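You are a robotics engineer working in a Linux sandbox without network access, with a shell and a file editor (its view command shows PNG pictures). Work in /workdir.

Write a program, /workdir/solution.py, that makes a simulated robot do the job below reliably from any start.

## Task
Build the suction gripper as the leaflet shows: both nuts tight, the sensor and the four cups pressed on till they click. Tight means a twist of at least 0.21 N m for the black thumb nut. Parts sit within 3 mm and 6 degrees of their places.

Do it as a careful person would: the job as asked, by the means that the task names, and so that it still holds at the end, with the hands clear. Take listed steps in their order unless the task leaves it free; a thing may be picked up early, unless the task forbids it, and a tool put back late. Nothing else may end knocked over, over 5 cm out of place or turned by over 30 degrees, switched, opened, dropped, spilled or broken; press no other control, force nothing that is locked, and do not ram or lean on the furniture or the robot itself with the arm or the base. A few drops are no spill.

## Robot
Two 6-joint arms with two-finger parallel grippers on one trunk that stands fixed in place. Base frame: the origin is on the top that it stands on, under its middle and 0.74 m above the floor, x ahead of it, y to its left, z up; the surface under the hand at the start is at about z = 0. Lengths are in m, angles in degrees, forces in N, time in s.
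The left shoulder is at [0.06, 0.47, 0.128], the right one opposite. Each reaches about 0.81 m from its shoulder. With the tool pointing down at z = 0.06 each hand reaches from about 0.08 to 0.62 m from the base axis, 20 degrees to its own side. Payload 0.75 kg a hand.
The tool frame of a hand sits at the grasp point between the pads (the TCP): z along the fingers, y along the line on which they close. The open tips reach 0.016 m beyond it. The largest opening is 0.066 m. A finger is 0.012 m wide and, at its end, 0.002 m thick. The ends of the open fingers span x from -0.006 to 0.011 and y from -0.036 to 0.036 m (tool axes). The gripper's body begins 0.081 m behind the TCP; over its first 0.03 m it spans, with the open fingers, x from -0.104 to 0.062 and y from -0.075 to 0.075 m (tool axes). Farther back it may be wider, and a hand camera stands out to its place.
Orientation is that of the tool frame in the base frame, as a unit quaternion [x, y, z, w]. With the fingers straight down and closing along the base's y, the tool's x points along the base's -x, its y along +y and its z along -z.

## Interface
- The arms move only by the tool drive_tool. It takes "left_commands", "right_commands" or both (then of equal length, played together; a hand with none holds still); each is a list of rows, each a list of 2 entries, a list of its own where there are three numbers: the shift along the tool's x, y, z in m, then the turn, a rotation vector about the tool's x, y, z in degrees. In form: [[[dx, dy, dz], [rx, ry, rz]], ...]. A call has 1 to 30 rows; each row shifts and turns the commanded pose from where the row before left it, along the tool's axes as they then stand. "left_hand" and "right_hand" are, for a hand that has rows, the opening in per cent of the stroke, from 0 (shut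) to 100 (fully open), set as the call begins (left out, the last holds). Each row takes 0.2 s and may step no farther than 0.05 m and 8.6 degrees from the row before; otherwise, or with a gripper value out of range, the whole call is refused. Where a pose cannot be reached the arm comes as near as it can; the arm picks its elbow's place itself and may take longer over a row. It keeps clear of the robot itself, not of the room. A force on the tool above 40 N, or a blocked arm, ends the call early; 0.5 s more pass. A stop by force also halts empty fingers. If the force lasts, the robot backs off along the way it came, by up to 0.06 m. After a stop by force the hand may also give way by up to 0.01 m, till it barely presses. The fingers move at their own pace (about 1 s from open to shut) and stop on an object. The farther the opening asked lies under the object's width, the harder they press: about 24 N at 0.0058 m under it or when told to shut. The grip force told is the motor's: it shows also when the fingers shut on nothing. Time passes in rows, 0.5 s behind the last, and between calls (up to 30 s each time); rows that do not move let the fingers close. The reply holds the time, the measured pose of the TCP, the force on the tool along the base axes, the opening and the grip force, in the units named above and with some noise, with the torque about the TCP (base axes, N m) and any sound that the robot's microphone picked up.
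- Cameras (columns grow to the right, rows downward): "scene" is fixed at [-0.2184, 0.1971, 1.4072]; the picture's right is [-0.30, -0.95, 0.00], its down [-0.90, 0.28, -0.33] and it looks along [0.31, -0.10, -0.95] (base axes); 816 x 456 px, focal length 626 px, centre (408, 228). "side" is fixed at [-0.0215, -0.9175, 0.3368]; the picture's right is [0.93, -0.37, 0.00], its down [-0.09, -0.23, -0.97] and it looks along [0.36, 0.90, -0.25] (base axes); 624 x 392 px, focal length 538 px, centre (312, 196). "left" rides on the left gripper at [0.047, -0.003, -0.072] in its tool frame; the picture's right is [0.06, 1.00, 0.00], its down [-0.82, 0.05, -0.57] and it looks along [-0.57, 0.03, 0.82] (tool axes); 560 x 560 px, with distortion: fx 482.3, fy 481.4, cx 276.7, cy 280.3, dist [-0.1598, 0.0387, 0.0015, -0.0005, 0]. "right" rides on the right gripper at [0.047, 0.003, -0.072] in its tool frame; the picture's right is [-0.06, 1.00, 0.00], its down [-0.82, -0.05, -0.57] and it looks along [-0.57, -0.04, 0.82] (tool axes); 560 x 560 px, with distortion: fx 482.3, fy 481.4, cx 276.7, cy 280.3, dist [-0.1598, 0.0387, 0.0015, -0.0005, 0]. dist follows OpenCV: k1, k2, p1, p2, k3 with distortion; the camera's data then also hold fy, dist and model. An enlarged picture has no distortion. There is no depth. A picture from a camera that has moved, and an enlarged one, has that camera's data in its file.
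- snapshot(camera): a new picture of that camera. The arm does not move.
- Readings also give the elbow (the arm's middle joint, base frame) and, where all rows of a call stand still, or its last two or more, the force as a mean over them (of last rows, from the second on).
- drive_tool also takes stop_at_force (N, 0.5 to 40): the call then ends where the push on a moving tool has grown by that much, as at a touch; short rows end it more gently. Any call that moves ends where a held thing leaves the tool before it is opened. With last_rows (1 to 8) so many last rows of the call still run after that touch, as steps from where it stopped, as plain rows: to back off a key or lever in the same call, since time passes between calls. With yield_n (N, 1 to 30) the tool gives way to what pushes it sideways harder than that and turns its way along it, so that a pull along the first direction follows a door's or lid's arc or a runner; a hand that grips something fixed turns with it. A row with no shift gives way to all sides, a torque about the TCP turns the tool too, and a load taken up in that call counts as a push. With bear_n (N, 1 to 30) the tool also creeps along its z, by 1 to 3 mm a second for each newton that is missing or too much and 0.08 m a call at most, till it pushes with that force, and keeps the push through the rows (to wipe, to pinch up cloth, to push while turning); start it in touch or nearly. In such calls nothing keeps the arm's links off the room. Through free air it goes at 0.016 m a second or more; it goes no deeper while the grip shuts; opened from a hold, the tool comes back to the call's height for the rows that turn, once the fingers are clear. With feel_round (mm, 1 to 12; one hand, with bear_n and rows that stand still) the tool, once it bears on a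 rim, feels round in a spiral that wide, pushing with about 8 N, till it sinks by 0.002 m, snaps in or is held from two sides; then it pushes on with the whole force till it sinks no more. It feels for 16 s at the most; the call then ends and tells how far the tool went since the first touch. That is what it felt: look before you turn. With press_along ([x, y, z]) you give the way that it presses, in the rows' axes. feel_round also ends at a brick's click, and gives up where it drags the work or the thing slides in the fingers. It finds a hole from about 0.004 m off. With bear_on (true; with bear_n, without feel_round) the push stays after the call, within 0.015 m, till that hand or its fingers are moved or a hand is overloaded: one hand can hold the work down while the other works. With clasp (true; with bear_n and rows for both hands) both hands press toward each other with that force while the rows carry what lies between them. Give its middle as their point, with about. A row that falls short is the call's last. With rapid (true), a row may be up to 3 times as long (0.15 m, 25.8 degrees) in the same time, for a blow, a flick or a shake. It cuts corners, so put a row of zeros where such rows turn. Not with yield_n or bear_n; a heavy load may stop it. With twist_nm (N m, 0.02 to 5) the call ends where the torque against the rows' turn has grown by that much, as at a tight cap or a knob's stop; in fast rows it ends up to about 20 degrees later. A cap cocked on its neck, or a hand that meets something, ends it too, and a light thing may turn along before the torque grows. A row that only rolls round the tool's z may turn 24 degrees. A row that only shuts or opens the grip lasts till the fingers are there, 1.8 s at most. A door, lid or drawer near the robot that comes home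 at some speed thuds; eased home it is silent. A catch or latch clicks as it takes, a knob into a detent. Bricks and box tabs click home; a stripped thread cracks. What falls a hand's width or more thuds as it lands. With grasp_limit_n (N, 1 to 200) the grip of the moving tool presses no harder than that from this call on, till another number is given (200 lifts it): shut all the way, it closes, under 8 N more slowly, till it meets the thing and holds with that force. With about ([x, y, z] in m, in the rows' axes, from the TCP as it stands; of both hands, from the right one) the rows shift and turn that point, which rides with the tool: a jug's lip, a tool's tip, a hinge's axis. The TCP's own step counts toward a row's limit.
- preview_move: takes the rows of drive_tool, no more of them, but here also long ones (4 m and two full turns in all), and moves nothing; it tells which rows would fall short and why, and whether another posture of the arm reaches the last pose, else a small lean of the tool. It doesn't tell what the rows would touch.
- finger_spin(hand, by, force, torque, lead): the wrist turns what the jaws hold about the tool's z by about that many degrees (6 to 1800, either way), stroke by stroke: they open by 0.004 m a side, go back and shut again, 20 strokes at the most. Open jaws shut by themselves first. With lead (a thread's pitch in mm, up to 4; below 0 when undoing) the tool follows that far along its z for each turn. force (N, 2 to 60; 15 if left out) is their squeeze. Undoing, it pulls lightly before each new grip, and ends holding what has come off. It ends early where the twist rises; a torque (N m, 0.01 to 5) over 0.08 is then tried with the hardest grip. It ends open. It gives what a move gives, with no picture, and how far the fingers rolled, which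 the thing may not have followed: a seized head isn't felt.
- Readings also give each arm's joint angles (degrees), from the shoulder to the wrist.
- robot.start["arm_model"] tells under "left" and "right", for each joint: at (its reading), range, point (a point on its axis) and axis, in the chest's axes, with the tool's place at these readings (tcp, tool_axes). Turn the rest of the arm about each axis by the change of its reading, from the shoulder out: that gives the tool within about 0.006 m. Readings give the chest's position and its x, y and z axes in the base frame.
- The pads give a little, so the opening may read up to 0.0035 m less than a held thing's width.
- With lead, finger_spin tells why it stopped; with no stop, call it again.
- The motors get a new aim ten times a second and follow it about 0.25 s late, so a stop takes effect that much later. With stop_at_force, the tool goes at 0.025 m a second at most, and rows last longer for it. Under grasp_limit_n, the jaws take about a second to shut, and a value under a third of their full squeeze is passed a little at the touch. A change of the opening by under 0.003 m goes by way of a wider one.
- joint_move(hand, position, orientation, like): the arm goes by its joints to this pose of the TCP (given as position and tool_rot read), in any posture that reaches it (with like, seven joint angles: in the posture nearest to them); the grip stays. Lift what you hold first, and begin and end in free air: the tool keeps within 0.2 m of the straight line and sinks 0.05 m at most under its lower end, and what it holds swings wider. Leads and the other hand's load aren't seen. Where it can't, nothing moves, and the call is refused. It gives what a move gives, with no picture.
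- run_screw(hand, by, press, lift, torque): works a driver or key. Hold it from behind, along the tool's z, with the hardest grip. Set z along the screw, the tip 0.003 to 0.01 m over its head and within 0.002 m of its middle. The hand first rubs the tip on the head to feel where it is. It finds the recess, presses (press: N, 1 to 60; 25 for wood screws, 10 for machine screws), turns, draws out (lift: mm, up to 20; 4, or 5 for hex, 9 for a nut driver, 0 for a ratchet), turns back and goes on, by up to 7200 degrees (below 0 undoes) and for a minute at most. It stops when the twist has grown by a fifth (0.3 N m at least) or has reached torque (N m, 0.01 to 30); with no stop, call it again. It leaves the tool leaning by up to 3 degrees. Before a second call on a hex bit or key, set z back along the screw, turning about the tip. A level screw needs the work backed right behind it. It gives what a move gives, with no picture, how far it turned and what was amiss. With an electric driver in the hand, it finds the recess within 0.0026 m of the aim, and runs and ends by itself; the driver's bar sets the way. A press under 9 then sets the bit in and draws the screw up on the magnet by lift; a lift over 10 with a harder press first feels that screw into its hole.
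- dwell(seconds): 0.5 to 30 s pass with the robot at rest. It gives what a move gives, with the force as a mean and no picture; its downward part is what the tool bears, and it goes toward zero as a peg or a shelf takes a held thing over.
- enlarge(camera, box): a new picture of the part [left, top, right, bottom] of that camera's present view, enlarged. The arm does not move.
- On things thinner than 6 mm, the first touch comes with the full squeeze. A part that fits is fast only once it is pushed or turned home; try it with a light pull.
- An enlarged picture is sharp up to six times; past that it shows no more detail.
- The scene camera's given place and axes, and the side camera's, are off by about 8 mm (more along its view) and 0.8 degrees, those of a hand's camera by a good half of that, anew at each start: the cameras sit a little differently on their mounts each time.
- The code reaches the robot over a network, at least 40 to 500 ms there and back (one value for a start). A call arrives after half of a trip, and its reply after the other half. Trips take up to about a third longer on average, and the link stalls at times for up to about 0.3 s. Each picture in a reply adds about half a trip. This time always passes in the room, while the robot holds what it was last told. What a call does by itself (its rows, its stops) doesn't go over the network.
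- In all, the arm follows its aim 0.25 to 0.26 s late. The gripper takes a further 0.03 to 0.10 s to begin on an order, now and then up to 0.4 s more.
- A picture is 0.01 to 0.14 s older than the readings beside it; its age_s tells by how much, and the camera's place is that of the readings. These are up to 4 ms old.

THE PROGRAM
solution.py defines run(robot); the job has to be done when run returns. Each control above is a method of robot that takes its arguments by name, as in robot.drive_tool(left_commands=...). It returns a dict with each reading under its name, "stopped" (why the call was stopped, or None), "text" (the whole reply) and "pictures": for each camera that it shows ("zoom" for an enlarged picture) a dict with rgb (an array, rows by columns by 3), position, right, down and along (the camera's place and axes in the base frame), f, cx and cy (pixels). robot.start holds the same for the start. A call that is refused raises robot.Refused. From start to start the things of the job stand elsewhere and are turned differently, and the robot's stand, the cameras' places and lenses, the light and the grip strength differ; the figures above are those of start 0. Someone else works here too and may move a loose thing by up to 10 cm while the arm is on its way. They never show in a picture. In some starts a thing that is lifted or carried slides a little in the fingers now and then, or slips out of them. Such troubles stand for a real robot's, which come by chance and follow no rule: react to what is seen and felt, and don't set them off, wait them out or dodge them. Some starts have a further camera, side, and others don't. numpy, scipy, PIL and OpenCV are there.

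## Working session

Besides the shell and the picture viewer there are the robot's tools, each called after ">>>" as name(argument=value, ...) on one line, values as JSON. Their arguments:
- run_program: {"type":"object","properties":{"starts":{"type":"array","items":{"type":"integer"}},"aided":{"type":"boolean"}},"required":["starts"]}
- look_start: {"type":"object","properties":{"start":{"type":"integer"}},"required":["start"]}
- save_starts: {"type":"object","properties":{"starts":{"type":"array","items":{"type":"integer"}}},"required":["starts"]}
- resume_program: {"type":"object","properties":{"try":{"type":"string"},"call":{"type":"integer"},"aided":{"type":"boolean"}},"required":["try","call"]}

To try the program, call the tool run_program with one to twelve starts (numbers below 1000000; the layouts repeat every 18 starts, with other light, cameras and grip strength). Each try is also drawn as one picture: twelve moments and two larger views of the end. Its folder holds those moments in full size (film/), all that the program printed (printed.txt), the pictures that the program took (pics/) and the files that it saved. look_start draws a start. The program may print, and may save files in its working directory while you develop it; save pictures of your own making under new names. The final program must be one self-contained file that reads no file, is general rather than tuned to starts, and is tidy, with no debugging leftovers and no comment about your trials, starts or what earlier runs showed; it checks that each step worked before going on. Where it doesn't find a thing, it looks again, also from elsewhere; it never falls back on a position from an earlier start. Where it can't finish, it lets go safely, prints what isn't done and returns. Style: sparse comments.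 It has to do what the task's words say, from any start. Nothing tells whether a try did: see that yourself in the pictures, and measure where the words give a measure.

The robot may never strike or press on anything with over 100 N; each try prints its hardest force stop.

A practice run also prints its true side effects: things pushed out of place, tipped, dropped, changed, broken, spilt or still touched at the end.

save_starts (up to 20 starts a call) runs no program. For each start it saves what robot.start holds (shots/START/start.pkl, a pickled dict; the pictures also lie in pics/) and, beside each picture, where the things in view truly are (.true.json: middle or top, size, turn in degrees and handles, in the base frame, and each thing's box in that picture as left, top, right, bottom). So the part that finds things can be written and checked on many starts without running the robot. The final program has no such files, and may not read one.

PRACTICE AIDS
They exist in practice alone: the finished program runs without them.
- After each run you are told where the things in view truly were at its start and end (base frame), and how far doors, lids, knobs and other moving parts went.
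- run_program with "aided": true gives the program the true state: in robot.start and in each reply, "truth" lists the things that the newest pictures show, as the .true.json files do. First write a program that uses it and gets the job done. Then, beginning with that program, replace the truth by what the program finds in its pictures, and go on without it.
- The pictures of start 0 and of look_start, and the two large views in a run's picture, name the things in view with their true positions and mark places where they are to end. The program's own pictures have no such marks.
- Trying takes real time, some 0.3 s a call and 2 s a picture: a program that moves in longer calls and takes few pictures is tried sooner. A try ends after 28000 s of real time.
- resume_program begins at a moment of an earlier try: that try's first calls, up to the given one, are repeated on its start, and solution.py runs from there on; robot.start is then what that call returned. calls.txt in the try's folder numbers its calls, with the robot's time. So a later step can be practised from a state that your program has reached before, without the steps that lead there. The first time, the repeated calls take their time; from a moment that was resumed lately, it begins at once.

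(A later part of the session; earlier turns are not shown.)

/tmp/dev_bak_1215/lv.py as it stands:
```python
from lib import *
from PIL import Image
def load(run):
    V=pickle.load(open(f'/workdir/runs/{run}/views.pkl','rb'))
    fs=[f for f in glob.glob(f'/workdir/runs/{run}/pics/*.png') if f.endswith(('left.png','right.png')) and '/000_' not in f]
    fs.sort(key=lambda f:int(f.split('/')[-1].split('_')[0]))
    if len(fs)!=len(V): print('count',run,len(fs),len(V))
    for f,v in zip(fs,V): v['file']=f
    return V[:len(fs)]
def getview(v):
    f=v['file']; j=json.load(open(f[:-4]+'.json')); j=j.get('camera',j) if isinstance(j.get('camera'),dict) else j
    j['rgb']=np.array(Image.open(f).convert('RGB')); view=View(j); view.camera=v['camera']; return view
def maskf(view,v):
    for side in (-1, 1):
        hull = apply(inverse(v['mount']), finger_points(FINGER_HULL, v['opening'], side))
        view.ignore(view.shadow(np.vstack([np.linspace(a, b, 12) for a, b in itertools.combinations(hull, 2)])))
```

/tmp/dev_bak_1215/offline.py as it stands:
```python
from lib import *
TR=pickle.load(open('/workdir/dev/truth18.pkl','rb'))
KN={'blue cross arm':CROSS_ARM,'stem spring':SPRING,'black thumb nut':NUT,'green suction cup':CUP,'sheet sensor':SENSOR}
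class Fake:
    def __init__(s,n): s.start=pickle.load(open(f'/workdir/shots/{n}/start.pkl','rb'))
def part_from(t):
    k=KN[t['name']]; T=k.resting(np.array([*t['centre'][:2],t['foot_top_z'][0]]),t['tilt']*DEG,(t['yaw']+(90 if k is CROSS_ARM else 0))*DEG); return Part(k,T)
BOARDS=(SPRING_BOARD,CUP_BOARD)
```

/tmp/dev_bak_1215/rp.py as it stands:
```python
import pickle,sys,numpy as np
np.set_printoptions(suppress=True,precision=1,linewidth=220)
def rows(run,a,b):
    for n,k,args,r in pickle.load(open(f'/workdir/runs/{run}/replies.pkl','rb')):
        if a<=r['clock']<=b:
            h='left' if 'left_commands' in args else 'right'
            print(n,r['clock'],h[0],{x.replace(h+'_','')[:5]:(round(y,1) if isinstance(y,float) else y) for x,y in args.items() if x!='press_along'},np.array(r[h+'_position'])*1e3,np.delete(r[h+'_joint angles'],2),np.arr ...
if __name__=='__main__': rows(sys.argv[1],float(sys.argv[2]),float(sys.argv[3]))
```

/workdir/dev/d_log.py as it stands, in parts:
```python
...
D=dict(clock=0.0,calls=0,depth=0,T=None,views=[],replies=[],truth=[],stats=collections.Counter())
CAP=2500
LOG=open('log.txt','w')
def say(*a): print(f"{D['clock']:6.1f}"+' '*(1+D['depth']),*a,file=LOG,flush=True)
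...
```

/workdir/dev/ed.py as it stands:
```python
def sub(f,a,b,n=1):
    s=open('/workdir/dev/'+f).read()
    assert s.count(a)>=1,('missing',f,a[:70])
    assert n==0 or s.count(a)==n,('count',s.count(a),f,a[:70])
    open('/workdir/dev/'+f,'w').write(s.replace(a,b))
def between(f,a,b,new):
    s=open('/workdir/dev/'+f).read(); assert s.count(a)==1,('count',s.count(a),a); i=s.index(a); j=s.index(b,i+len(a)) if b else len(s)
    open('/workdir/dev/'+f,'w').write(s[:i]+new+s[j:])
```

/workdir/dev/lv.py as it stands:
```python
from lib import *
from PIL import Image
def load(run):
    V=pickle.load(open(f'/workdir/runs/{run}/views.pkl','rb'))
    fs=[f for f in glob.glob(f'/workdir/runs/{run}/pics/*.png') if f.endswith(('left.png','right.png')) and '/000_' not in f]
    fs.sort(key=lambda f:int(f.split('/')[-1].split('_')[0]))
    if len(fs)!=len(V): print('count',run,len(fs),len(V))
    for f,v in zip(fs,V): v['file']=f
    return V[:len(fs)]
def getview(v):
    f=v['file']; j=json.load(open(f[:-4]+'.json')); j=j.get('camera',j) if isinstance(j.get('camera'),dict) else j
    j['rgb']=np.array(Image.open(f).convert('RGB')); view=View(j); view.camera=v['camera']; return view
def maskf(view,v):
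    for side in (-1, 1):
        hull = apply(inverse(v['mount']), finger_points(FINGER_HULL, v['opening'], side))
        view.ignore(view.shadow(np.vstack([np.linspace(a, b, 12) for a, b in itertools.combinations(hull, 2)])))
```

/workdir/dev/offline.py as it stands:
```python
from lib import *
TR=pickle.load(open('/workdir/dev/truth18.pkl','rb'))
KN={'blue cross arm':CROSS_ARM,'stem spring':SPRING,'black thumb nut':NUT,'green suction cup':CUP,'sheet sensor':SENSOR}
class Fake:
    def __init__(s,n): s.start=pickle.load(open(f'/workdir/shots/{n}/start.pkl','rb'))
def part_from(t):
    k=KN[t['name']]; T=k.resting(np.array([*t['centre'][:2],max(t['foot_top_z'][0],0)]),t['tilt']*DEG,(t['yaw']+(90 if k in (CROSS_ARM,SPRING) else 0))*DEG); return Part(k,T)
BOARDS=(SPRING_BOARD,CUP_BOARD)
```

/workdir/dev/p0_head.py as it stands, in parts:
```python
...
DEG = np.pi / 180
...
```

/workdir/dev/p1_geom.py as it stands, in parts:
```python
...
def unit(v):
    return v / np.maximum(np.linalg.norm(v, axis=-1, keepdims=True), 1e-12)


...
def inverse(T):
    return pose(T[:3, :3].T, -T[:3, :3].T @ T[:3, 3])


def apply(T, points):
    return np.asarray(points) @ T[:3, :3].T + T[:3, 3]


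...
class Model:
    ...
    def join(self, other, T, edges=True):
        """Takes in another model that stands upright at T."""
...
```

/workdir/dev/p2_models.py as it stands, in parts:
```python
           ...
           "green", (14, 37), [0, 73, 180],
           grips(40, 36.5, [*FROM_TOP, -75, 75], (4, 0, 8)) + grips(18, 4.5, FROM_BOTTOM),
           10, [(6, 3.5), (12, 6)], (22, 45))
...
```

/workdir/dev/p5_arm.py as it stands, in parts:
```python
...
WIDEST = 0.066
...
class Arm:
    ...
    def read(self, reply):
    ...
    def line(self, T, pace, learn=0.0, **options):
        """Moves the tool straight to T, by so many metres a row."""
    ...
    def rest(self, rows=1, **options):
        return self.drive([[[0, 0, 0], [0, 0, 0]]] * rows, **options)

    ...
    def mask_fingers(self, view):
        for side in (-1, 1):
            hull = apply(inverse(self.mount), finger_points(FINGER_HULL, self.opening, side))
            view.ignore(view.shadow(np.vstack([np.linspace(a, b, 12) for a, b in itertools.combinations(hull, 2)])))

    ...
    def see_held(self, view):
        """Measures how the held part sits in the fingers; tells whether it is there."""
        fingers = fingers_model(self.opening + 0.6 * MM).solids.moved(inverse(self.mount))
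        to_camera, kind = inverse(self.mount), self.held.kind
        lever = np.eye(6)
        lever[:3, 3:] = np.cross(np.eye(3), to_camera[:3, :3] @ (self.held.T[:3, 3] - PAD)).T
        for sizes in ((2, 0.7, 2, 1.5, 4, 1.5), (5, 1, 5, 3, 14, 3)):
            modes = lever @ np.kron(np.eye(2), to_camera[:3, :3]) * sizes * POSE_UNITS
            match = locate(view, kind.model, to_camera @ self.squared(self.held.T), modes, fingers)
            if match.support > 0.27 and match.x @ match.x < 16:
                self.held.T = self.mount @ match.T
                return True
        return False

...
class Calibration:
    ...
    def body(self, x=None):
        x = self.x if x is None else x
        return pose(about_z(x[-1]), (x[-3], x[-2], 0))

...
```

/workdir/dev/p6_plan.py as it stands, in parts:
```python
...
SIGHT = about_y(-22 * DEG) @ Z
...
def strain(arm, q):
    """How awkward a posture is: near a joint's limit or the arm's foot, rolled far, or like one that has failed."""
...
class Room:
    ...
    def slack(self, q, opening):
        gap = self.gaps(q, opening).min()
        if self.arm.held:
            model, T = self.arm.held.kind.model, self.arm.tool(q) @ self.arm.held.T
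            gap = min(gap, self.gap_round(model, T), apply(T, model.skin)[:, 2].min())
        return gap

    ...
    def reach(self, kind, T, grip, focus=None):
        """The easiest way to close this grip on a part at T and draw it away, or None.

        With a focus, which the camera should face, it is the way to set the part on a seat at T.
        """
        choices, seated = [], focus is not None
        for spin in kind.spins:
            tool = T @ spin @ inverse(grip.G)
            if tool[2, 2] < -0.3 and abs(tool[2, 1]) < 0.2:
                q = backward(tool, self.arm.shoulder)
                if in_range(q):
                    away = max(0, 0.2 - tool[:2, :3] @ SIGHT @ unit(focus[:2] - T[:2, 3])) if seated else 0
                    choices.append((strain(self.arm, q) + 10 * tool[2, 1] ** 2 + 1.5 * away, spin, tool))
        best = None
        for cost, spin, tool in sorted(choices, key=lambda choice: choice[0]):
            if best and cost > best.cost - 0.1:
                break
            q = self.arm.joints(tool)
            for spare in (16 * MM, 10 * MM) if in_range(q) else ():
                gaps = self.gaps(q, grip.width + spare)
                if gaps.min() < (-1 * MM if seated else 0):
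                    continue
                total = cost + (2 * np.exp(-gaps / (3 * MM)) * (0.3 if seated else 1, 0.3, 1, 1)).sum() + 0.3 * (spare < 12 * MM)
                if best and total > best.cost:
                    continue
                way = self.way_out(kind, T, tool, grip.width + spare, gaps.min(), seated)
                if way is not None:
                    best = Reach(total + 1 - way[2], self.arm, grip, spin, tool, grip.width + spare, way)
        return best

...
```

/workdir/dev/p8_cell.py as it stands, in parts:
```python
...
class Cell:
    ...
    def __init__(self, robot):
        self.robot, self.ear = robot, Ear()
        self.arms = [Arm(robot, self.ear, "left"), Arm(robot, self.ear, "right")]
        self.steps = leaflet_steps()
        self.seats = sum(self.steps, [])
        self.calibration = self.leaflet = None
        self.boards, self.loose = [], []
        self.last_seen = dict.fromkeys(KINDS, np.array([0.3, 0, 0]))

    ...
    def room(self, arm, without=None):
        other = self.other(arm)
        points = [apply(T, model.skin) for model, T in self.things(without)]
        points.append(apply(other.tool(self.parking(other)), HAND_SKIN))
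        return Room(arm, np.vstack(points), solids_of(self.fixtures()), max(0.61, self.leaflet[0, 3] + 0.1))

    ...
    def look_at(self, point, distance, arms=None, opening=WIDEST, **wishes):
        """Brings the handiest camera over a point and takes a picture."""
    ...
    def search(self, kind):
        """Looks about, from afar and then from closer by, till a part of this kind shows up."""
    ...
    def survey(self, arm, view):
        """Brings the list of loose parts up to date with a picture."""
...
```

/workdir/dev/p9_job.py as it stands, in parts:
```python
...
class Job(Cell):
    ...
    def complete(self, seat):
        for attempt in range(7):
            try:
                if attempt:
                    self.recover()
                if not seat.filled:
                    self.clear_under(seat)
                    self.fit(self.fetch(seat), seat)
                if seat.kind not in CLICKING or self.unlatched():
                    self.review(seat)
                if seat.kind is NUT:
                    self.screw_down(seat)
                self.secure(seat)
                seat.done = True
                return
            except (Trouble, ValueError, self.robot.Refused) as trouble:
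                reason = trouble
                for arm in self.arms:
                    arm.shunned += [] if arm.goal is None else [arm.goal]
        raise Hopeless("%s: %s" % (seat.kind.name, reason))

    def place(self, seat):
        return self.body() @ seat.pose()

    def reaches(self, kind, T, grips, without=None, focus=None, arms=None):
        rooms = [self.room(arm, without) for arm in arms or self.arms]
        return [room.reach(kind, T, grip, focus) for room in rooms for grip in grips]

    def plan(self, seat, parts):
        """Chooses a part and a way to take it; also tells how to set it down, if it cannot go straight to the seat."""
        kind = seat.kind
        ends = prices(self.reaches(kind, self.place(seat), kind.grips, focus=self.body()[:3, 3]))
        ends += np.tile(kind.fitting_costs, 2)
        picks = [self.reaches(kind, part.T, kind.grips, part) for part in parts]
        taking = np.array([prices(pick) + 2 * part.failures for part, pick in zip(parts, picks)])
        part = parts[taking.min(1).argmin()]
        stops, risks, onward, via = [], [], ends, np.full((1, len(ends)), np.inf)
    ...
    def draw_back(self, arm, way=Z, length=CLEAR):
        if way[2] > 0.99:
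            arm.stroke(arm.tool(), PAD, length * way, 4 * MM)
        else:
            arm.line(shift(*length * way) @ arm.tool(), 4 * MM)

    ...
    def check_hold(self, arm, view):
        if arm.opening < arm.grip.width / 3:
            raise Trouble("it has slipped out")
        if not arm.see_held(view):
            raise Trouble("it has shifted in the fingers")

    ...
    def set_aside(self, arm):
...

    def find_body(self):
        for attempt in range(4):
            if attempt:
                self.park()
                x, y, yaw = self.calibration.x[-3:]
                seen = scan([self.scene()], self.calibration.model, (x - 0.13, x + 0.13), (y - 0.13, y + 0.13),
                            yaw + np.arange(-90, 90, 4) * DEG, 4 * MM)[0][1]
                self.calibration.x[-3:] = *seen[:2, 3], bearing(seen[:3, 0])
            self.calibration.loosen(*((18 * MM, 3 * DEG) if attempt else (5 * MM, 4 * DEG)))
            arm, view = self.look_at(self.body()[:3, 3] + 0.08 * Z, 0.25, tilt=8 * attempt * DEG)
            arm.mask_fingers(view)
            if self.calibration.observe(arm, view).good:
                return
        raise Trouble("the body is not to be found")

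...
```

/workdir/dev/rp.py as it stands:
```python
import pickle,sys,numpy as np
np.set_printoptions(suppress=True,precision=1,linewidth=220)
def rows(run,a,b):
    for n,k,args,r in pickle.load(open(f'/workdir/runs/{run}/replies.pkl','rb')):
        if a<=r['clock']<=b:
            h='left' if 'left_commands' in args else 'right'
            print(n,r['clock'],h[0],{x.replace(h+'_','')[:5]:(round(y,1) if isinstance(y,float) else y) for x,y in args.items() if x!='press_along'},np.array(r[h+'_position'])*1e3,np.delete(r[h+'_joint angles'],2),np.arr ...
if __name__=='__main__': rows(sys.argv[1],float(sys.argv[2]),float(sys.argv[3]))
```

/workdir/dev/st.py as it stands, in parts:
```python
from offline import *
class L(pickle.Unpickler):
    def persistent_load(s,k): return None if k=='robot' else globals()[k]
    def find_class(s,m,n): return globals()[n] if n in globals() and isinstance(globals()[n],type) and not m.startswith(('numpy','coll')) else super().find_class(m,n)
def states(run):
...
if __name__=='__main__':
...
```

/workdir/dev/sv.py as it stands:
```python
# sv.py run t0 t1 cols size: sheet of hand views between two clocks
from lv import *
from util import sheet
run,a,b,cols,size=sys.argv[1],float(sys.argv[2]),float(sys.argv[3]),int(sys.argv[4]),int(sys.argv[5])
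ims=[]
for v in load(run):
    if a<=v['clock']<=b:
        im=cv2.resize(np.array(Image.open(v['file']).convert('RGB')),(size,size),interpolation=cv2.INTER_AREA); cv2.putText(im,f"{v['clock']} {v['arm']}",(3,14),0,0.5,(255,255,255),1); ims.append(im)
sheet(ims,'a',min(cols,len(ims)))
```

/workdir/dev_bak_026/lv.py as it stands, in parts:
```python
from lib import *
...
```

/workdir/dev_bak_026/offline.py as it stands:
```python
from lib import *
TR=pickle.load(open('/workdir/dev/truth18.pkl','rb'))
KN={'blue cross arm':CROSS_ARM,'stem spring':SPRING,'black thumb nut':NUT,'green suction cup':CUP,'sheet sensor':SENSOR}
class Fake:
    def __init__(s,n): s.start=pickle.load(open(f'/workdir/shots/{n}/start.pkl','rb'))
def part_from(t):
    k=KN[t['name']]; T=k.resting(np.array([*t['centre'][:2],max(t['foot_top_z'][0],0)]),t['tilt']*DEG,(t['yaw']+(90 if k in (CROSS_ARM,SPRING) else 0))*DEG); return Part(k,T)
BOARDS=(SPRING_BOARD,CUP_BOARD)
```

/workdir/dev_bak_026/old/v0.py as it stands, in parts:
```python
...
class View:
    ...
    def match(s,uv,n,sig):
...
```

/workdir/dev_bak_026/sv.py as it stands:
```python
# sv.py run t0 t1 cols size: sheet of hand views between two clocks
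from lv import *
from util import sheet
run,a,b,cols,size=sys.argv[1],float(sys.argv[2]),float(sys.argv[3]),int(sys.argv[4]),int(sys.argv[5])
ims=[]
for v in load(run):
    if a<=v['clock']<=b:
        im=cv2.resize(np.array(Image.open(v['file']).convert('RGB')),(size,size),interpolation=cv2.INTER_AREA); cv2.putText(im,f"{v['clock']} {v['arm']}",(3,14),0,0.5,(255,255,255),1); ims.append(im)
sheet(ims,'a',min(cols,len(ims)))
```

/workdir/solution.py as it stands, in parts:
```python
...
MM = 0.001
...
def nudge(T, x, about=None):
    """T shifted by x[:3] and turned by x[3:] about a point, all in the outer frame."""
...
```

```bash
cd /workdir/runs; grep -H "held thing left" */log.txt */printed.txt 2>/dev/null | cut -c1-110; cd ../dev; python3 sv.py 028_start59 295 312 4 380; grep -A3 "search cross" /workdir/runs/028_start59/log.txt | cut -c1-150; python3 - <<'E'
import pickle
T=pickle.load(open('/workdir/dev/truth18.pkl','rb'))
x=T[0] if not isinstance(T,dict) else list(T.values())[0]
print([t for t in (x if isinstance(x,list) else x.values()) if 'cross' in str(t)][:1])
E
```

```text
018_start5/log.txt: 682.8   stopped stopped in row 6 (right hand): the held thing left the tool; the comma (0.
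018_start5/log.txt: 726.2   stopped stopped in row 6 (right hand): the held thing left the tool; the comma (0.
018_start6/log.txt: 543.2   stopped stopped in row 6 (left hand): the held thing left the tool; the comman (0.
018_start8/log.txt: 545.8   stopped stopped in row 5 (right hand): the held thing left the tool; the comma (0.
018_start8/log.txt: 621.3   stopped stopped in row 6 (right hand): the held thing left the tool; the comma (-0
028_start59/log.txt: 301.6     stopped stopped in row 8 (left hand): the held thing left the tool; the comman 
028_start63/log.txt: 333.4    stopped stopped in row 1 (left hand): the held thing left the tool; the comman 
 365.7    search cross arm
 373.2     inspect cross arm@[371. 103.  27.] lean 0
 383.9     = inspect True 2s
 383.9    = search (cross arm@[373. 102.  27.] lean 0) 6s
[{'name': 'blue cross arm', 'centre': [0.229, 0.131, 0.028], 'size': [0.03, 0.17, 0.055], 'yaw': -89.0, 'tilt': 0, 'foot_top_z': [0.0, 0.055], 'box': [197, 196, 272, 227]}]
```

View /workdir/pics/a.png

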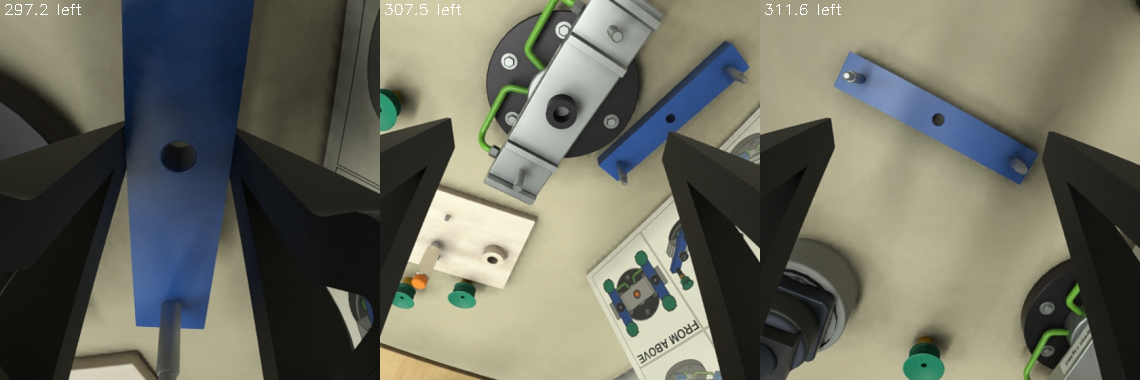

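```bash
cd /workdir/dev; echo "cups held"; grep -H "held 3[5678]\." /workdir/runs/028*/log.txt | awk -F'[][]' '{split($2,a," "); n++; if (a[2]>1.3||a[2]<-1.3||a[4]>2||a[4]<-2) print} END{print n}' | cut -c19-120; cat > t16.py <<'E'
from st import *
import re
np.set_printoptions(suppress=True,precision=1,linewidth=200)
rows=[]
for run in sorted(glob.glob('/workdir/runs/02[68]*')):
    V=pickle.load(open(run+'/views.pkl','rb')); L_=open(run+'/log.txt').read().split('\n')
    j=list(states(run.split('/')[-1]))[-1][1]; body=j.body()
    for i,l in enumerate(L_):
        m=re.match(r' *([\d.]+) +fit \w+ seat:([a-z ]+)\[',l)
        if m:
            obs=[x for x in L_[i:i+14] if 'observe' in x][:2]
            for k,o in enumerate(obs):
                t=float(o.split()[0]); v=min(V,key=lambda v:abs(v['clock']-t))
                tool=v['camera']@inverse(v['mount']); 
                if not v['held']: continue
                P=(tool@v['held'][1])[:3,3]
                s=tool[:2,:3]@SIGHT@unit(body[:2,3]-P[:2])
                mm=re.search(r'M\(([\d.]+),(\d+)',o)
                c=apply(inverse(v['camera']),body[:3,3]+0.05*Z)
                rows.append((m[2],k,s,np.arccos(unit(c)[2])/DEG,int(mm[2]),float(mm[1]),run[-2:],t,np.arccos(-v['camera'][2,2])/DEG))
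for kind in ('cup','spring','sensor','thumb nut','cross arm'):
  for k in (0,1):
    r=sorted([r for r in rows if r[0]==kind and r[1]==k],key=lambda r:r[4])
    print(kind,k,len(r),' | '.join(f'{x[4]} s{x[2]:.2f} a{x[3]:.0f} t{x[8]:.0f}' for x in r[:12 if kind=='cup' else 4]))
r=sorted([r for r in rows if r[0]=='cup' and r[1]==0],key=lambda r:r[2]); print(' | '.join(f's{x[2]:.2f} a{x[3]:.0f} t{x[8]:.0f} {x[4]}' for x in r[:25]))
E
python3 t16.py; grep "nut \[" /workdir/runs/028_start61/log.txt | cut -c1-75
```

```text
cups held
start54/log.txt:1224.8    held 37.8 [ 0.6 -2.   0.3  2.6  0.3 -1.6]
start55/log.txt:1479.4    held 37.2 [-0.5 -1.5 -1.2  1.8  0.  -0.7]
start56/log.txt:1783.5    held 37.4 [ 0.5  1.6  0.3 -2.2 -0.5  0.8]
start57/log.txt:1651.9    held 36.7 [-1.1  1.8 -1.7 -2.2 -0.6  0.8]
start58/log.txt:1475.3    held 37.2 [-1.5  2.5 -1.1 -3.1 -0.5  0.5]
start58/log.txt:1536.6    held 37.0 [ 0.6  2.3 -1.9 -2.9 -0.2  1.1]
start58/log.txt:1587.8    held 37.4 [-0.3 -1.8 -0.9  2.2 -0.  -0.4]
start59/log.txt:1320.0    held 37.0 [ 0.3  3.1 -1.5 -4.   0.4  0.7]
start60/log.txt:1399.3    held 37.1 [ 0.5  2.5 -1.3 -3.1 -0.3  0.6]
start60/log.txt:1516.7    held 37.2 [ 0.1  2.7 -1.4 -3.6  0.7  1.4]
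start62/log.txt:1466.9    held 37.0 [-0.6 -2.9 -0.7  3.9 -0.  -0.7]
start64/log.txt:1820.7    held 36.4 [-0.4  6.9 -0.9 -8.6  0.2  5.1]
start64/log.txt:2111.6    held 36.4 [-0.4  5.2 -2.1 -7.3  0.2  1.3]
start64/log.txt:2337.1    held 37.7 [-1.8  1.6  1.  -1.9 -1.7  1.6]

cup 0 87 0 s-0.55 a65 t65 | 0 s-0.39 a58 t65 | 0 s-0.77 a76 t74 | 57 s-0.18 a53 t64 | 73 s-0.36 a57 t55 | 84 s0.02 a49 t65 | 95 s-0.22 a53 t65 | 98 s-0.49 a58 t55 | 132 s0.43 a43 t75 | 142 s-0.16 a46 t55 | 158 s0.00 a46 t65 | 174 s0.22 a44 t65
cup 1 84 65 s-0.22 a53 t66 | 84 s-0.40 a59 t57 | 100 s-0.51 a59 t57 | 129 s0.00 a48 t66 | 133 s-0.20 a47 t57 | 137 s-0.23 a53 t67 | 138 s0.19 a43 t66 | 158 s-0.02 a46 t66 | 165 s0.22 a44 t68 | 181 s0.21 a44 t67 | 223 s0.19 a41 t67 | 230 s0.30 a28 t47
spring 0 88 185 s-0.11 a21 t4 | 210 s-0.11 a22 t5 | 216 s-0.24 a23 t3 | 227 s-0.09 a22 t5
spring 1 88 162 s-0.12 a24 t2 | 173 s-0.15 a24 t2 | 177 s-0.12 a27 t2 | 178 s-0.12 a23 t4
sensor 0 22 268 s-0.24 a37 t53 | 314 s-0.39 a35 t54 | 314 s-0.11 a36 t53 | 315 s-0.59 a37 t54
sensor 1 22 182 s0.42 a32 t56 | 242 s-0.24 a31 t56 | 257 s0.61 a30 t56 | 274 s0.24 a30 t55
thumb nut 0 44 416 s0.21 a23 t35 | 417 s0.23 a20 t36 | 443 s0.06 a26 t34 | 449 s0.10 a26 t35
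thumb nut 1 44 315 s0.02 a28 t34 | 319 s0.25 a26 t37 | 330 s0.24 a22 t37 | 335 s0.28 a20 t39
cross arm 0 44 116 s0.01 a18 t10 | 116 s0.03 a33 t34 | 124 s0.04 a29 t35 | 125 s0.01 a21 t10
cross arm 1 44 64 s-0.03 a34 t21 | 82 s0.08 a35 t37 | 90 s0.08 a30 t37 | 93 s-0.03 a21 t9
s-0.77 a76 t74 0 | s-0.55 a65 t65 0 | s-0.49 a58 t55 98 | s-0.39 a58 t65 0 | s-0.36 a57 t55 73 | s-0.22 a53 t65 95 | s-0.18 a53 t64 57 | s-0.16 a46 t55 142 | s-0.01 a47 t65 268 | s0.00 a46 t65 158 | s0.02 a49 t65 84 | s0.17 a36 t55 368 | s0.17 a36 t55 373 | s0.17 a36 t55 354 | s0.18 a35 t54 326 | s0.18 a37 t55 352 | s0.18 a35 t55 393 | s0.18 a42 t65 263 | s0.19 a38 t55 312 | s0.19 a38 t55 255 | s0.20 a36 t54 273 | s0.20 a36 t54 336 | s0.21 a34 t54 418 | s0.21 a42 t64 182 | s0.22 a44 t65 174
 537.9    nut [299.9 -69.2  83.6] off [-0.8 -0.6 10.9] []
 551.3    nut [299.9 -68.2  83.1] off [ 0.3  0.1 11.1] []
 565.9    nut [300.4 -68.4  82.1] off [-0.  -0.5 12.2] []
 580.7    nut [300.5 -68.4  81.2] off [-0.4  0.1 10.3] []
 596.8    nut [300.3 -68.1  80.1] off [ 0.1 -0.6 10.8] []
 611.2    nut [300.6 -68.2  79.2] off [-0.4 -0.1 12.1] []
 624.6    nut [300.9 -68.3  78.3] off [-0.  -0.1 12.8] []
 640.0    nut [301.  -68.2  77.7] off [ 0.3  0.2 10.3] []
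 659.2    nut [301.1 -67.9  76.6] off [ 0.  -0.  10.2] []
 990.1    nut [324.7  67.8  83.2] off [-0.8 -0.5 10.7] []
1005.6    nut [327.1  66.6  82.2] off [-0.6  0.3 11.9] []
1022.4    nut [327.6  66.1  81.3] off [-0.  -0.6 12.7] []
1038.1    nut [330.3  65.1  80.6] off [ 0.2 -0.2 10.7] []
1052.7    nut [332.7  63.7  79.7] off [-0.2  0.  11.8] []
1069.8    nut [334.4  63.   78.9] off [ 0.  -0.1 12.9] []
1085.7    nut [336.3  62.1  78. ] off [ 0.1 -0.5 11.9] []
1106.2    nut [339.1  60.8  76.9] off [ 0.1  0.4 10.7] []
1126.2    nut [340.1  60.3  76.3] off [ 0.7 -0.  10.4] []
```

```bash
cd /workdir/dev; python3 - <<'E'
import pickle,glob,re,numpy as np
np.set_printoptions(suppress=True,precision=1,linewidth=200)
out=[]
for run in sorted(glob.glob('/workdir/runs/02[468]*')):
    depth=8 if '028' in run else 10
    for l in open(run+'/log.txt'):
        m=re.search(r'held (3[5-9]\.\d) \[(.*)\]',l)
        if m: d=np.array(m[2].split(),float); out.append((depth+d[2],abs(d[3]),float(m[1]),depth))
out=np.array(out)
for lo in np.arange(5.5,12,0.5):
    s=out[(out[:,0]>=lo)&(out[:,0]<lo+0.5)]
    if len(s): print(lo,len(s),'tilt',np.sort(s[:,1])[-8:],'open',s[:,2].mean().round(1))
mv=[]
for run in sorted(glob.glob('/workdir/runs/02[468]*')):
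    R=pickle.load(open(run+'/replies.pkl','rb'))
    for (n0,k0,a0,r0),(n,k,a,r) in zip(R,R[1:]):
        for h in('left','right'):
            if a.get(h+'_commands')==3 and a.get(h+'_hand')==0: mv.append(np.r_[(np.array(r[h+'_position'])-r0[h+'_position'])*1e3,a0.get(h+'_commands',0)])
mv=np.array(mv); print(len(mv)); 
for s in (mv[mv[:,3]==1],mv[mv[:,3]>1]): print(len(s),np.percentile(s[:,2],[0,1,5,50,95,99,100]),np.percentile(np.hypot(s[:,0],s[:,1]),[50,95,99,100]))
E
```

```text
5.5 2 tilt [0.3 7.3] open 36.4
6.0 4 tilt [0.2 1.4 2.2 2.9] open 36.8
6.5 12 tilt [0.9 1.1 1.6 1.8 3.1 3.1 3.6 4. ] open 37.1
7.0 10 tilt [0.3 0.3 0.4 1.3 2.2 3.3 3.9 8.6] open 37.3
7.5 9 tilt [0.2 0.2 0.4 0.5 0.6 0.7 1.5 1.5] open 37.7
8.0 14 tilt [0.4 0.5 0.5 0.5 1.2 1.6 2.2 2.6] open 37.9
8.5 6 tilt [0.1 0.1 0.2 0.7 0.7 1.6] open 38.0
9.0 21 tilt [0.8 0.8 0.9 1.2 1.6 1.6 1.7 1.9] open 37.9
9.5 13 tilt [0.3 0.3 0.4 0.5 0.6 0.6 0.6 1. ] open 38.0
10.0 21 tilt [0.7 0.8 0.9 0.9 1.  1.3 1.6 3.1] open 38.0
10.5 9 tilt [0.  0.2 0.2 0.3 0.3 0.5 0.6 0.9] open 37.9
11.0 2 tilt [0.1 0.1] open 37.8
461
370 [-2.1 -1.  -0.8  0.   0.7  1.9  3.3] [0.4 1.1 1.5 2.4]
91 [-1.  -0.9 -0.6  0.   0.4  1.1  1.1] [0.3 1.1 1.3 1.5]
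```

```bash
cd /workdir/dev; python3 rp.py 028_start61 1020 1072 | cut -c1-150; cat > t17.py <<'E'
import glob,re,numpy as np
np.set_printoptions(suppress=True,precision=1,linewidth=200)
for run in sorted(glob.glob('/workdir/runs/028*')):
    txt=open(run+'/log.txt').read(); out=[]
    for blk in txt.split('screw_down seat')[1:]:
        blk=blk.split('review')[0]
        P=np.array([m.split() for m in re.findall(r'nut \[([^\]]*)\] off',blk)],float)
        tw=re.findall(r' r 2 ([-\d.]+)',blk); idle=np.array(re.findall(r' r (?:90|8\d) ([-\d.]+)',blk),float)
        out.append(f"{len(P)} strokes drift {(P[-1]-P[0])[:2]} z {P[-1,2]} idle {np.median(idle):.2f} tw {' '.join(tw[-4:])}")
    print(run[-2:],' || '.join(out))
E
python3 t17.py
```

```text
412 1020.4 l {'comma': 1} [324.4  67.   99.9] [ 58.2  28.6  73.7  -3.5  79.7 136.5] [ 0. -1. -4.] 44.5  
413 1021.4 l {'comma': 1} [325.3  67.3 101.3] [ 58.2  28.5  73.7  -3.9  79.8 136.6] [ 2. -2. -4.] 44.5  
414 1022.4 l {'comma': 1} [325.8  65.8 102. ] [ 58.3  28.4  73.7  -3.9  79.4 136.7] [-0.  1. -1.] 44.5  
415 1024.0 l {'comma': 4, 'grasp': 200, 'hand': 0.0} [324.8  65.1 101.6] [ 58.4  28.4  73.7  -3.9  79.3 136.7] [0. 1. 4.] 28.2  
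416 1026.3 l {'comma': 5, 'twist': 0.1} [324.7  67.9 101.6] [58.3 28.4 73.7 -4.1 80.1 47.4] [-5.  9.  3.] 27.9  
417 1028.1 l {'comma': 5, 'twist': 0.1} [330.1  70.9 101.2] [ 57.9  28.5  73.6  -4.8  80.1 -42.5] [-3. 10.  1.] 27.9  
418 1030.3 l {'comma': 5, 'twist': 0.1} [332.1  66.6 100.7] [  57.8   28.7   73.3   -4.6   79.  -132.5] [3. 2. 0.] 27.8  
419 1031.6 l {'comma': 2, 'hand': 66.7} [329.9  65.4 101.1] [  58.2   28.7   73.3   -4.7   79.2 -132.7] [-1.  2. -5.] 43.8  
420 1034.8 l {'comma': 12} [331.5  65.8 104.7] [ 58.   28.3  73.2  -4.6  79.1 136.8] [ 4. -6. -2.] 43.8  
422 1037.1 l {'comma': 3} [328.6  65.4  97.9] [ 57.9  29.3  73.   -3.7  79.5 136.8] [-6. 10. -2.] 43.8  
423 1038.1 l {'comma': 1} [328.6  65.2  99.2] [ 57.9  29.3  72.7  -3.7  79.9 136.7] [ 1. -1. -4.] 43.8  
424 1039.7 l {'comma': 4, 'grasp': 200, 'hand': 0.0} [328.   64.7  99.5] [ 58.   29.3  72.6  -3.6  80.  136.6] [-6. 11.  1.] 28.5  
425 1041.6 l {'comma': 5, 'twist': 0.1} [327.7  66.7  99.4] [58.  29.3 72.6 -3.7 80.6 47. ] [-8. 13.  3.] 28.2  
426 1043.4 l {'comma': 5, 'twist': 0.1} [331.9  69.2  98.9] [ 57.6  29.4  72.6  -4.5  80.5 -42.7] [-1.  8.  3.] 28.2  
427 1045.7 l {'comma': 5, 'twist': 0.1} [334.5  65.4  98.5] [  57.6   29.6   72.4   -4.4   79.4 -132.7] [ 3.  0. -1.] 28.2  
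428 1046.9 l {'comma': 2, 'hand': 66.7} [334.   65.7 101.8] [  57.6   29.2   72.4   -4.4   79.6 -133. ] [ 3. -3. -2.] 44.2  
429 1050.1 l {'comma': 12} [335.1  64.5 104.7] [ 57.6  29.   72.1  -4.4  79.5 136.5] [ 4. -5. -2.] 44.2  
431 1052.7 l {'comma': 4} [330.6  64.1  99.3] [ 57.7  29.7  72.   -3.5  80.1 136.3] [-3.  5.  1.] 44.2  
432 1054.3 l {'comma': 4, 'grasp': 200, 'hand': 0.0} [330.4  64.   97.9] [ 57.7  29.8  72.   -3.5  80.1 136.2] [-3.  6.  2.] 28.5  
433 1057.3 l {'comma': 5, 'twist': 0.1} [329.5  66.1  97.5] [57.8 29.9 72.  -3.7 80.8 46.6] [-7. 11.  3.] 28.4  
434 1059.1 l {'comma': 5, 'twist': 0.1} [332.8  67.5  96.9] [ 57.5  30.   71.9  -4.1  80.7 -43.2] [-3.  9.  0.] 28.5  
435 1061.0 l {'comma': 5, 'twist': 0.1} [334.3  64.7  96.5] [  57.5   30.1   71.9   -4.    79.9 -133.2] [0. 1. 0.] 28.4  
436 1062.2 l {'comma': 2, 'hand': 66.7} [333.7  63.9  98.2] [  57.6   30.1   71.5   -4.    80.3 -133.6] [-0. -0. -5.] 44.4  
437 1065.4 l {'comma': 12} [334.8  63.5 102.6] [ 57.6  29.6  71.5  -4.   80.1 135.8] [ 3. -4. -2.] 44.4  
439 1067.8 l {'comma': 3} [332.7  63.6  96.4] [ 57.6  30.4  71.2  -3.5  80.6 135.2] [-6. 10. -2.] 44.4  
440 1068.8 l {'comma': 1} [332.7  63.4 100.4] [ 57.6  30.   71.2  -3.5  80.7 135.2] [ 2. -3. -3.] 44.4  
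441 1069.8 l {'comma': 1} [332.6  63.1  99.5] [ 57.6  30.1  71.1  -3.5  80.7 135.2] [-3.  5.  0.] 44.4  
442 1071.5 l {'comma': 4, 'grasp': 200, 'hand': 0.0} [331.6  63.   97.8] [ 57.7  30.6  70.8  -3.5  81.2 135.2] [-2.  2.  4.] 28.2  
54 9 strokes drift [ 0.2 -3.5] z 76.3 idle 0.04 tw 0.31 0.32 0.33 0.38 || 9 strokes drift [ 1.3 -2.4] z 76.2 idle 0.05 tw 0.3 0.34 0.35 0.38
55 9 strokes drift [2.6 3.3] z 76.4 idle 0.03 tw 0.25 0.29 0.39 0.39 || 9 strokes drift [0.9 3.7] z 76.6 idle 0.03 tw 0.28 0.28 0.32 0.39
56 8 strokes drift [1.3 0.7] z 77.3 idle 0.04 tw 0.27 0.31 0.35 0.37 || 9 strokes drift [ 1.1 -1. ] z 75.9 idle 0.06 tw 0.34 0.34 0.34 0.32
57 9 strokes drift [3.4 5.7] z 75.3 idle 0.04 tw 0.3 0.28 0.38 0.37 || 9 strokes drift [-0.2 -0.2] z 76.4 idle 0.03 tw 0.26 0.31 0.32 0.4
58 9 strokes drift [0.8 0.6] z 76.7 idle 0.04 tw 0.3 0.28 0.3 0.39 || 9 strokes drift [ 1.  -0.6] z 76.3 idle 0.03 tw 0.27 0.31 0.31 0.38
59 9 strokes drift [2.  1.4] z 76.4 idle 0.05 tw 0.31 0.31 0.37 0.37 || 9 strokes drift [ 0.7 -0.2] z 76.3 idle 0.06 tw 0.32 0.33 0.34 0.43
60 8 strokes drift [ 1.1 -1.5] z 77.0 idle 0.04 tw 0.31 0.3 0.36 0.42 || 8 strokes drift [ 1.  -0.9] z 76.7 idle 0.04 tw 0.32 0.33 0.35 0.36
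61 9 strokes drift [1.2 1.3] z 76.6 idle 0.04 tw 0.34 0.31 0.33 0.35 || 9 strokes drift [15.4 -7.5] z 76.3 idle 0.05 tw 0.34 0.29 0.34 0.44
62 9 strokes drift [-0.3  5.4] z 76.1 idle 0.04 tw 0.3 0.3 0.27 0.39 || 9 strokes drift [2.2 5.2] z 76.6 idle 0.04 tw 0.27 0.33 0.34 0.35
63 9 strokes drift [2.4 4.4] z 76.4 idle 0.05 tw 0.3 0.32 0.34 0.37 || 9 strokes drift [0.4 0.2] z 76.4 idle 0.05 tw 0.32 0.35 0.31 0.35
64 9 strokes drift [1.1 1.1] z 77.1 idle 0.05 tw 0.24 0.32 0.36 0.36 || 9 strokes drift [-0.6  0.7] z 76.3 idle 0.04 tw 0.25 0.27 0.38 0.33
65 9 strokes drift [-0.1  1.7] z 76.6 idle 0.05 tw 0.28 0.29 0.35 0.39 || 9 strokes drift [0.  0.3] z 76.7 idle 0.02 tw 0.32 0.3 0.33 0.4
```

```bash
cd /workdir/dev; cp ../solution.py ../solution_028_debug.py.txt; cp -r /workdir/dev /workdir/dev_bak_028; python3 - <<'E'
from ed import *
sub('p2_models.py','(4, 0, 8))','(4, 0, 9.5))')
sub('p6_plan.py','''                    choices.append((strain(self.arm, q) + 10 * tool[2, 1] ** 2 + 1.5 * away, spin, tool))
''','''                    blind = max(1.5 * away, 13 * (away - 0.4))
                    choices.append((strain(self.arm, q) + 10 * tool[2, 1] ** 2 + blind, spin, tool))
''')
sub('p5_arm.py','''((2, 0.7, 2, 1.5, 4, 1.5), (5, 1, 5, 3, 14, 3)):''','''((2, 0.7, 2, 1.5, 4, 1.5), (5, 1, 5, 3, 14, 3), (5, 2, 5, 7, 14, 7)):''')
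between('p9_job.py','''        for arm in self.arms:
            self.free_hand(arm)
        self.find_body()
''','''    def find_body''','''        for arm in self.arms:
            self.free_hand(arm)
        self.find_body()
        while self.dropped:
            arm, view = self.look_at(self.dropped.pop(), 0.3)
            arm.mask_fingers(view)
            self.survey(arm, view)

    def free_hand(self, arm):
        arm.rest(opening=None if arm.held or arm.opening < 3 * MM else arm.opening + 8 * MM)
        if arm.held and arm.opening < arm.grip.width / 3:
            self.dropped.append(arm.tool()[:3, 3] * (1, 1, 0))
            self.last_seen[arm.held.kind], arm.held = self.dropped[-1], None
        if self.room(arm).slack(arm.q, arm.opening) < 10 * MM:
            self.draw_back(arm)
        if arm.held:
            self.set_aside(arm)

''')
sub('p8_cell.py','self.boards, self.loose = [], []','self.boards, self.loose, self.dropped = [], [], []')
E
cat > d_drop.py <<'E'

_grasp=Job.grasp
def grasp(s,part,reach):
    ok=_grasp(s,part,reach)
    rng=D.setdefault('rng',np.random.default_rng(int(abs(s.robot.start['left_position'][0]*1e4+s.robot.start['right_position'][1]*1e5))))
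    done=D.setdefault('drops',[])
    if ok and part.kind not in done and rng.random()<{'cross arm':0.8,'sensor':0.6,'thumb nut':0.4}.get(part.kind.name,0.3):
        done.append(part.kind); arm=reach.arm; h=rng.uniform(0,0.07)
        T=nudge(arm.tool(),np.r_[rng.normal(size=2)*0.006,h,rng.normal(size=3)*5*DEG])
        try: arm.line(T,0.01)
        except Trouble: pass
        say('DROP',part.kind.name,round(h*1e3+40),arm.tool()[:3,3]/MM); D['stats']['DROP']+=1
        arm.rest(2,opening=min(WIDEST,arm.opening+0.012)); arm.rest(4,opening=0)
        s.check_hold(arm,arm.view())
    return ok
Job.grasp=grasp
E
sed -i 's/^CAP=2500/CAP=3300/' d_log.py; ./build.sh d_log.py d_drop.py; python3 chk.py
```

```text
undefined set()
unknown attrs set()
unused {'persistent_load', 'io', 'sys', '__getattr__', '__add__', 'persistent_id', 'said', 'sums', '__init__'}
```

```bash
cd /workdir/dev; ls -la; wc -l p*.py d_*.py; cat build.sh; cat d_drop.py
```

```text
total 404
drwxr-xr-x 3 agent agent  4096 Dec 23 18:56 .
drwxr-xr-x 9 agent agent  4096 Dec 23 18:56 ..
-rw-r--r-- 1 agent agent  1824 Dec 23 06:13 b1.py
-rwxr-xr-x 1 agent agent   199 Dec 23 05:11 build.sh
-rw-r--r-- 1 agent agent  1175 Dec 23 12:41 chk.py
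-rw-r--r-- 1 agent agent  1747 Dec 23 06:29 d_collect.py
-rw-r--r-- 1 agent agent   825 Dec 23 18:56 d_drop.py
-rw-r--r-- 1 agent agent  6323 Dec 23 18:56 d_log.py
-rw-r--r-- 1 agent agent   748 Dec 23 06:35 data.py
-rw-r--r-- 1 agent agent   435 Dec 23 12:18 ed.py
-rwxr-xr-x 1 agent agent   602 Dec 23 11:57 lg.sh
-rw-r--r-- 1 agent agent   879 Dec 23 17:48 lib.py
-rw-r--r-- 1 agent agent   907 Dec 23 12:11 lv.py
-rw-r--r-- 1 agent agent   517 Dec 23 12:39 offline.py
drwxr-xr-x 2 agent agent  4096 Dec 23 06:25 old
-rw-r--r-- 1 agent agent   493 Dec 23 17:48 p0_head.py
-rw-r--r-- 1 agent agent  7862 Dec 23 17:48 p1_geom.py
-rw-r--r-- 1 agent agent  9298 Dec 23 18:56 p2_models.py
-rw-r--r-- 1 agent agent 11361 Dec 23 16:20 p3_vision.py
-rw-r--r-- 1 agent agent  1986 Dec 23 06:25 p4_kin.py
-rw-r--r-- 1 agent agent 19661 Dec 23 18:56 p5_arm.py
-rw-r--r-- 1 agent agent  9478 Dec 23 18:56 p6_plan.py
-rw-r--r-- 1 agent agent  9865 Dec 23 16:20 p7_find.py
-rw-r--r-- 1 agent agent 13924 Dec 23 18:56 p8_cell.py
-rw-r--r-- 1 agent agent 21630 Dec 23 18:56 p9_job.py
-rw-r--r-- 1 agent agent   486 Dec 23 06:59 recal.py
-rw-r--r-- 1 agent agent   686 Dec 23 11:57 rp.py
-rw-r--r-- 1 agent agent   576 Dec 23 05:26 sh.py
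-rw-r--r-- 1 agent agent  1718 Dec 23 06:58 shape.py
-rw-r--r-- 1 agent agent   875 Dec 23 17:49 st.py
-rw-r--r-- 1 agent agent   496 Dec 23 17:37 sv.py
-rw-r--r-- 1 agent agent   592 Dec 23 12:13 t1.py
-rw-r--r-- 1 agent agent   963 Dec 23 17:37 t10.py
-rw-r--r-- 1 agent agent  1291 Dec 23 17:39 t11.py
-rw-r--r-- 1 agent agent  1444 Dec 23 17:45 t12.py
-rw-r--r-- 1 agent agent   788 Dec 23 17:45 t13.py
-rw-r--r-- 1 agent agent  1004 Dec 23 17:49 t14.py
-rw-r--r-- 1 agent agent   616 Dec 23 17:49 t15.py
-rw-r--r-- 1 agent agent  1474 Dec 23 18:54 t16.py
-rw-r--r-- 1 agent agent   629 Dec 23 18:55 t17.py
-rw-r--r-- 1 agent agent  2222 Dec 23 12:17 t2.py
-rw-r--r-- 1 agent agent  1030 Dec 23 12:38 t3.py
-rw-r--r-- 1 agent agent  2014 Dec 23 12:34 t4.py
-rw-r--r-- 1 agent agent  2117 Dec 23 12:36 t5.py
-rw-r--r-- 1 agent agent   472 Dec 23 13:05 t6.py
-rw-r--r-- 1 agent agent   968 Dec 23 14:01 t7.py
-rw-r--r-- 1 agent agent   811 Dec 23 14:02 t8.py
-rw-r--r-- 1 agent agent  1336 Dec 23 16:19 t9.py
-rw-r--r-- 1 agent agent  1223 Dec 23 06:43 t_board.py
-rw-r--r-- 1 agent agent  1450 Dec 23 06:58 t_body.py
-rw-r--r-- 1 agent agent  1183 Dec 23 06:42 t_col.py
-rw-r--r-- 1 agent agent  1492 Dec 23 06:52 t_find.py
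-rw-r--r-- 1 agent agent  1845 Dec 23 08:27 t_knob.py
-rw-r--r-- 1 agent agent   592 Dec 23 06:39 t_leaf.py
-rw-r--r-- 1 agent agent  1007 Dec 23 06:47 t_mos.py
-rw-r--r-- 1 agent agent  2245 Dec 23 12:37 t_parts.py
-rw-r--r-- 1 agent agent  1185 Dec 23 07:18 t_plan.py
-rw-r--r-- 1 agent agent  1387 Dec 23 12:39 t_plan2.py
-rw-r--r-- 1 agent agent  1727 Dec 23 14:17 t_plan3.py
-rw-r--r-- 1 agent agent   978 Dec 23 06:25 t_scan.py
-rw-r--r-- 1 agent agent  2181 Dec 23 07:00 t_shape.py
-rw-r--r-- 1 agent agent   240 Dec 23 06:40 t_show.py
-rw-r--r-- 1 agent agent 46242 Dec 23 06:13 truth18.pkl
-rw-r--r-- 1 agent agent  1833 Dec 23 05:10 util.py
-rw-r--r-- 1 agent agent  2107 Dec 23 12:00 x1.py
-rw-r--r-- 1 agent agent  5955 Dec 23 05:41 x_base.py
-rw-r--r-- 1 agent agent  1303 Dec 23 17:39 x_probe.py
    17 p0_head.py
   219 p1_geom.py
   191 p2_models.py
   215 p3_vision.py
    47 p4_kin.py
   407 p5_arm.py
   171 p6_plan.py
   194 p7_find.py
   286 p8_cell.py
   457 p9_job.py
    33 d_collect.py
    16 d_drop.py
    98 d_log.py
  2351 total
#!/bin/bash
# usage: build.sh [extra files...]  -> /workdir/solution.py
cd /workdir/dev; cat p[0-9]_*.py "$@" > ../solution.py; python3 -c "import ast;ast.parse(open('/workdir/solution.py').read())"

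_grasp=Job.grasp
def grasp(s,part,reach):
    ok=_grasp(s,part,reach)
    rng=D.setdefault('rng',np.random.default_rng(int(abs(s.robot.start['left_position'][0]*1e4+s.robot.start['right_position'][1]*1e5))))
    done=D.setdefault('drops',[])
    if ok and part.kind not in done and rng.random()<{'cross arm':0.8,'sensor':0.6,'thumb nut':0.4}.get(part.kind.name,0.3):
        done.append(part.kind); arm=reach.arm; h=rng.uniform(0,0.07)
        T=nudge(arm.tool(),np.r_[rng.normal(size=2)*0.006,h,rng.normal(size=3)*5*DEG])
        try: arm.line(T,0.01)
        except Trouble: pass
        say('DROP',part.kind.name,round(h*1e3+40),arm.tool()[:3,3]/MM); D['stats']['DROP']+=1
        arm.rest(2,opening=min(WIDEST,arm.opening+0.012)); arm.rest(4,opening=0)
        s.check_hold(arm,arm.view())
    return ok
Job.grasp=grasp
```

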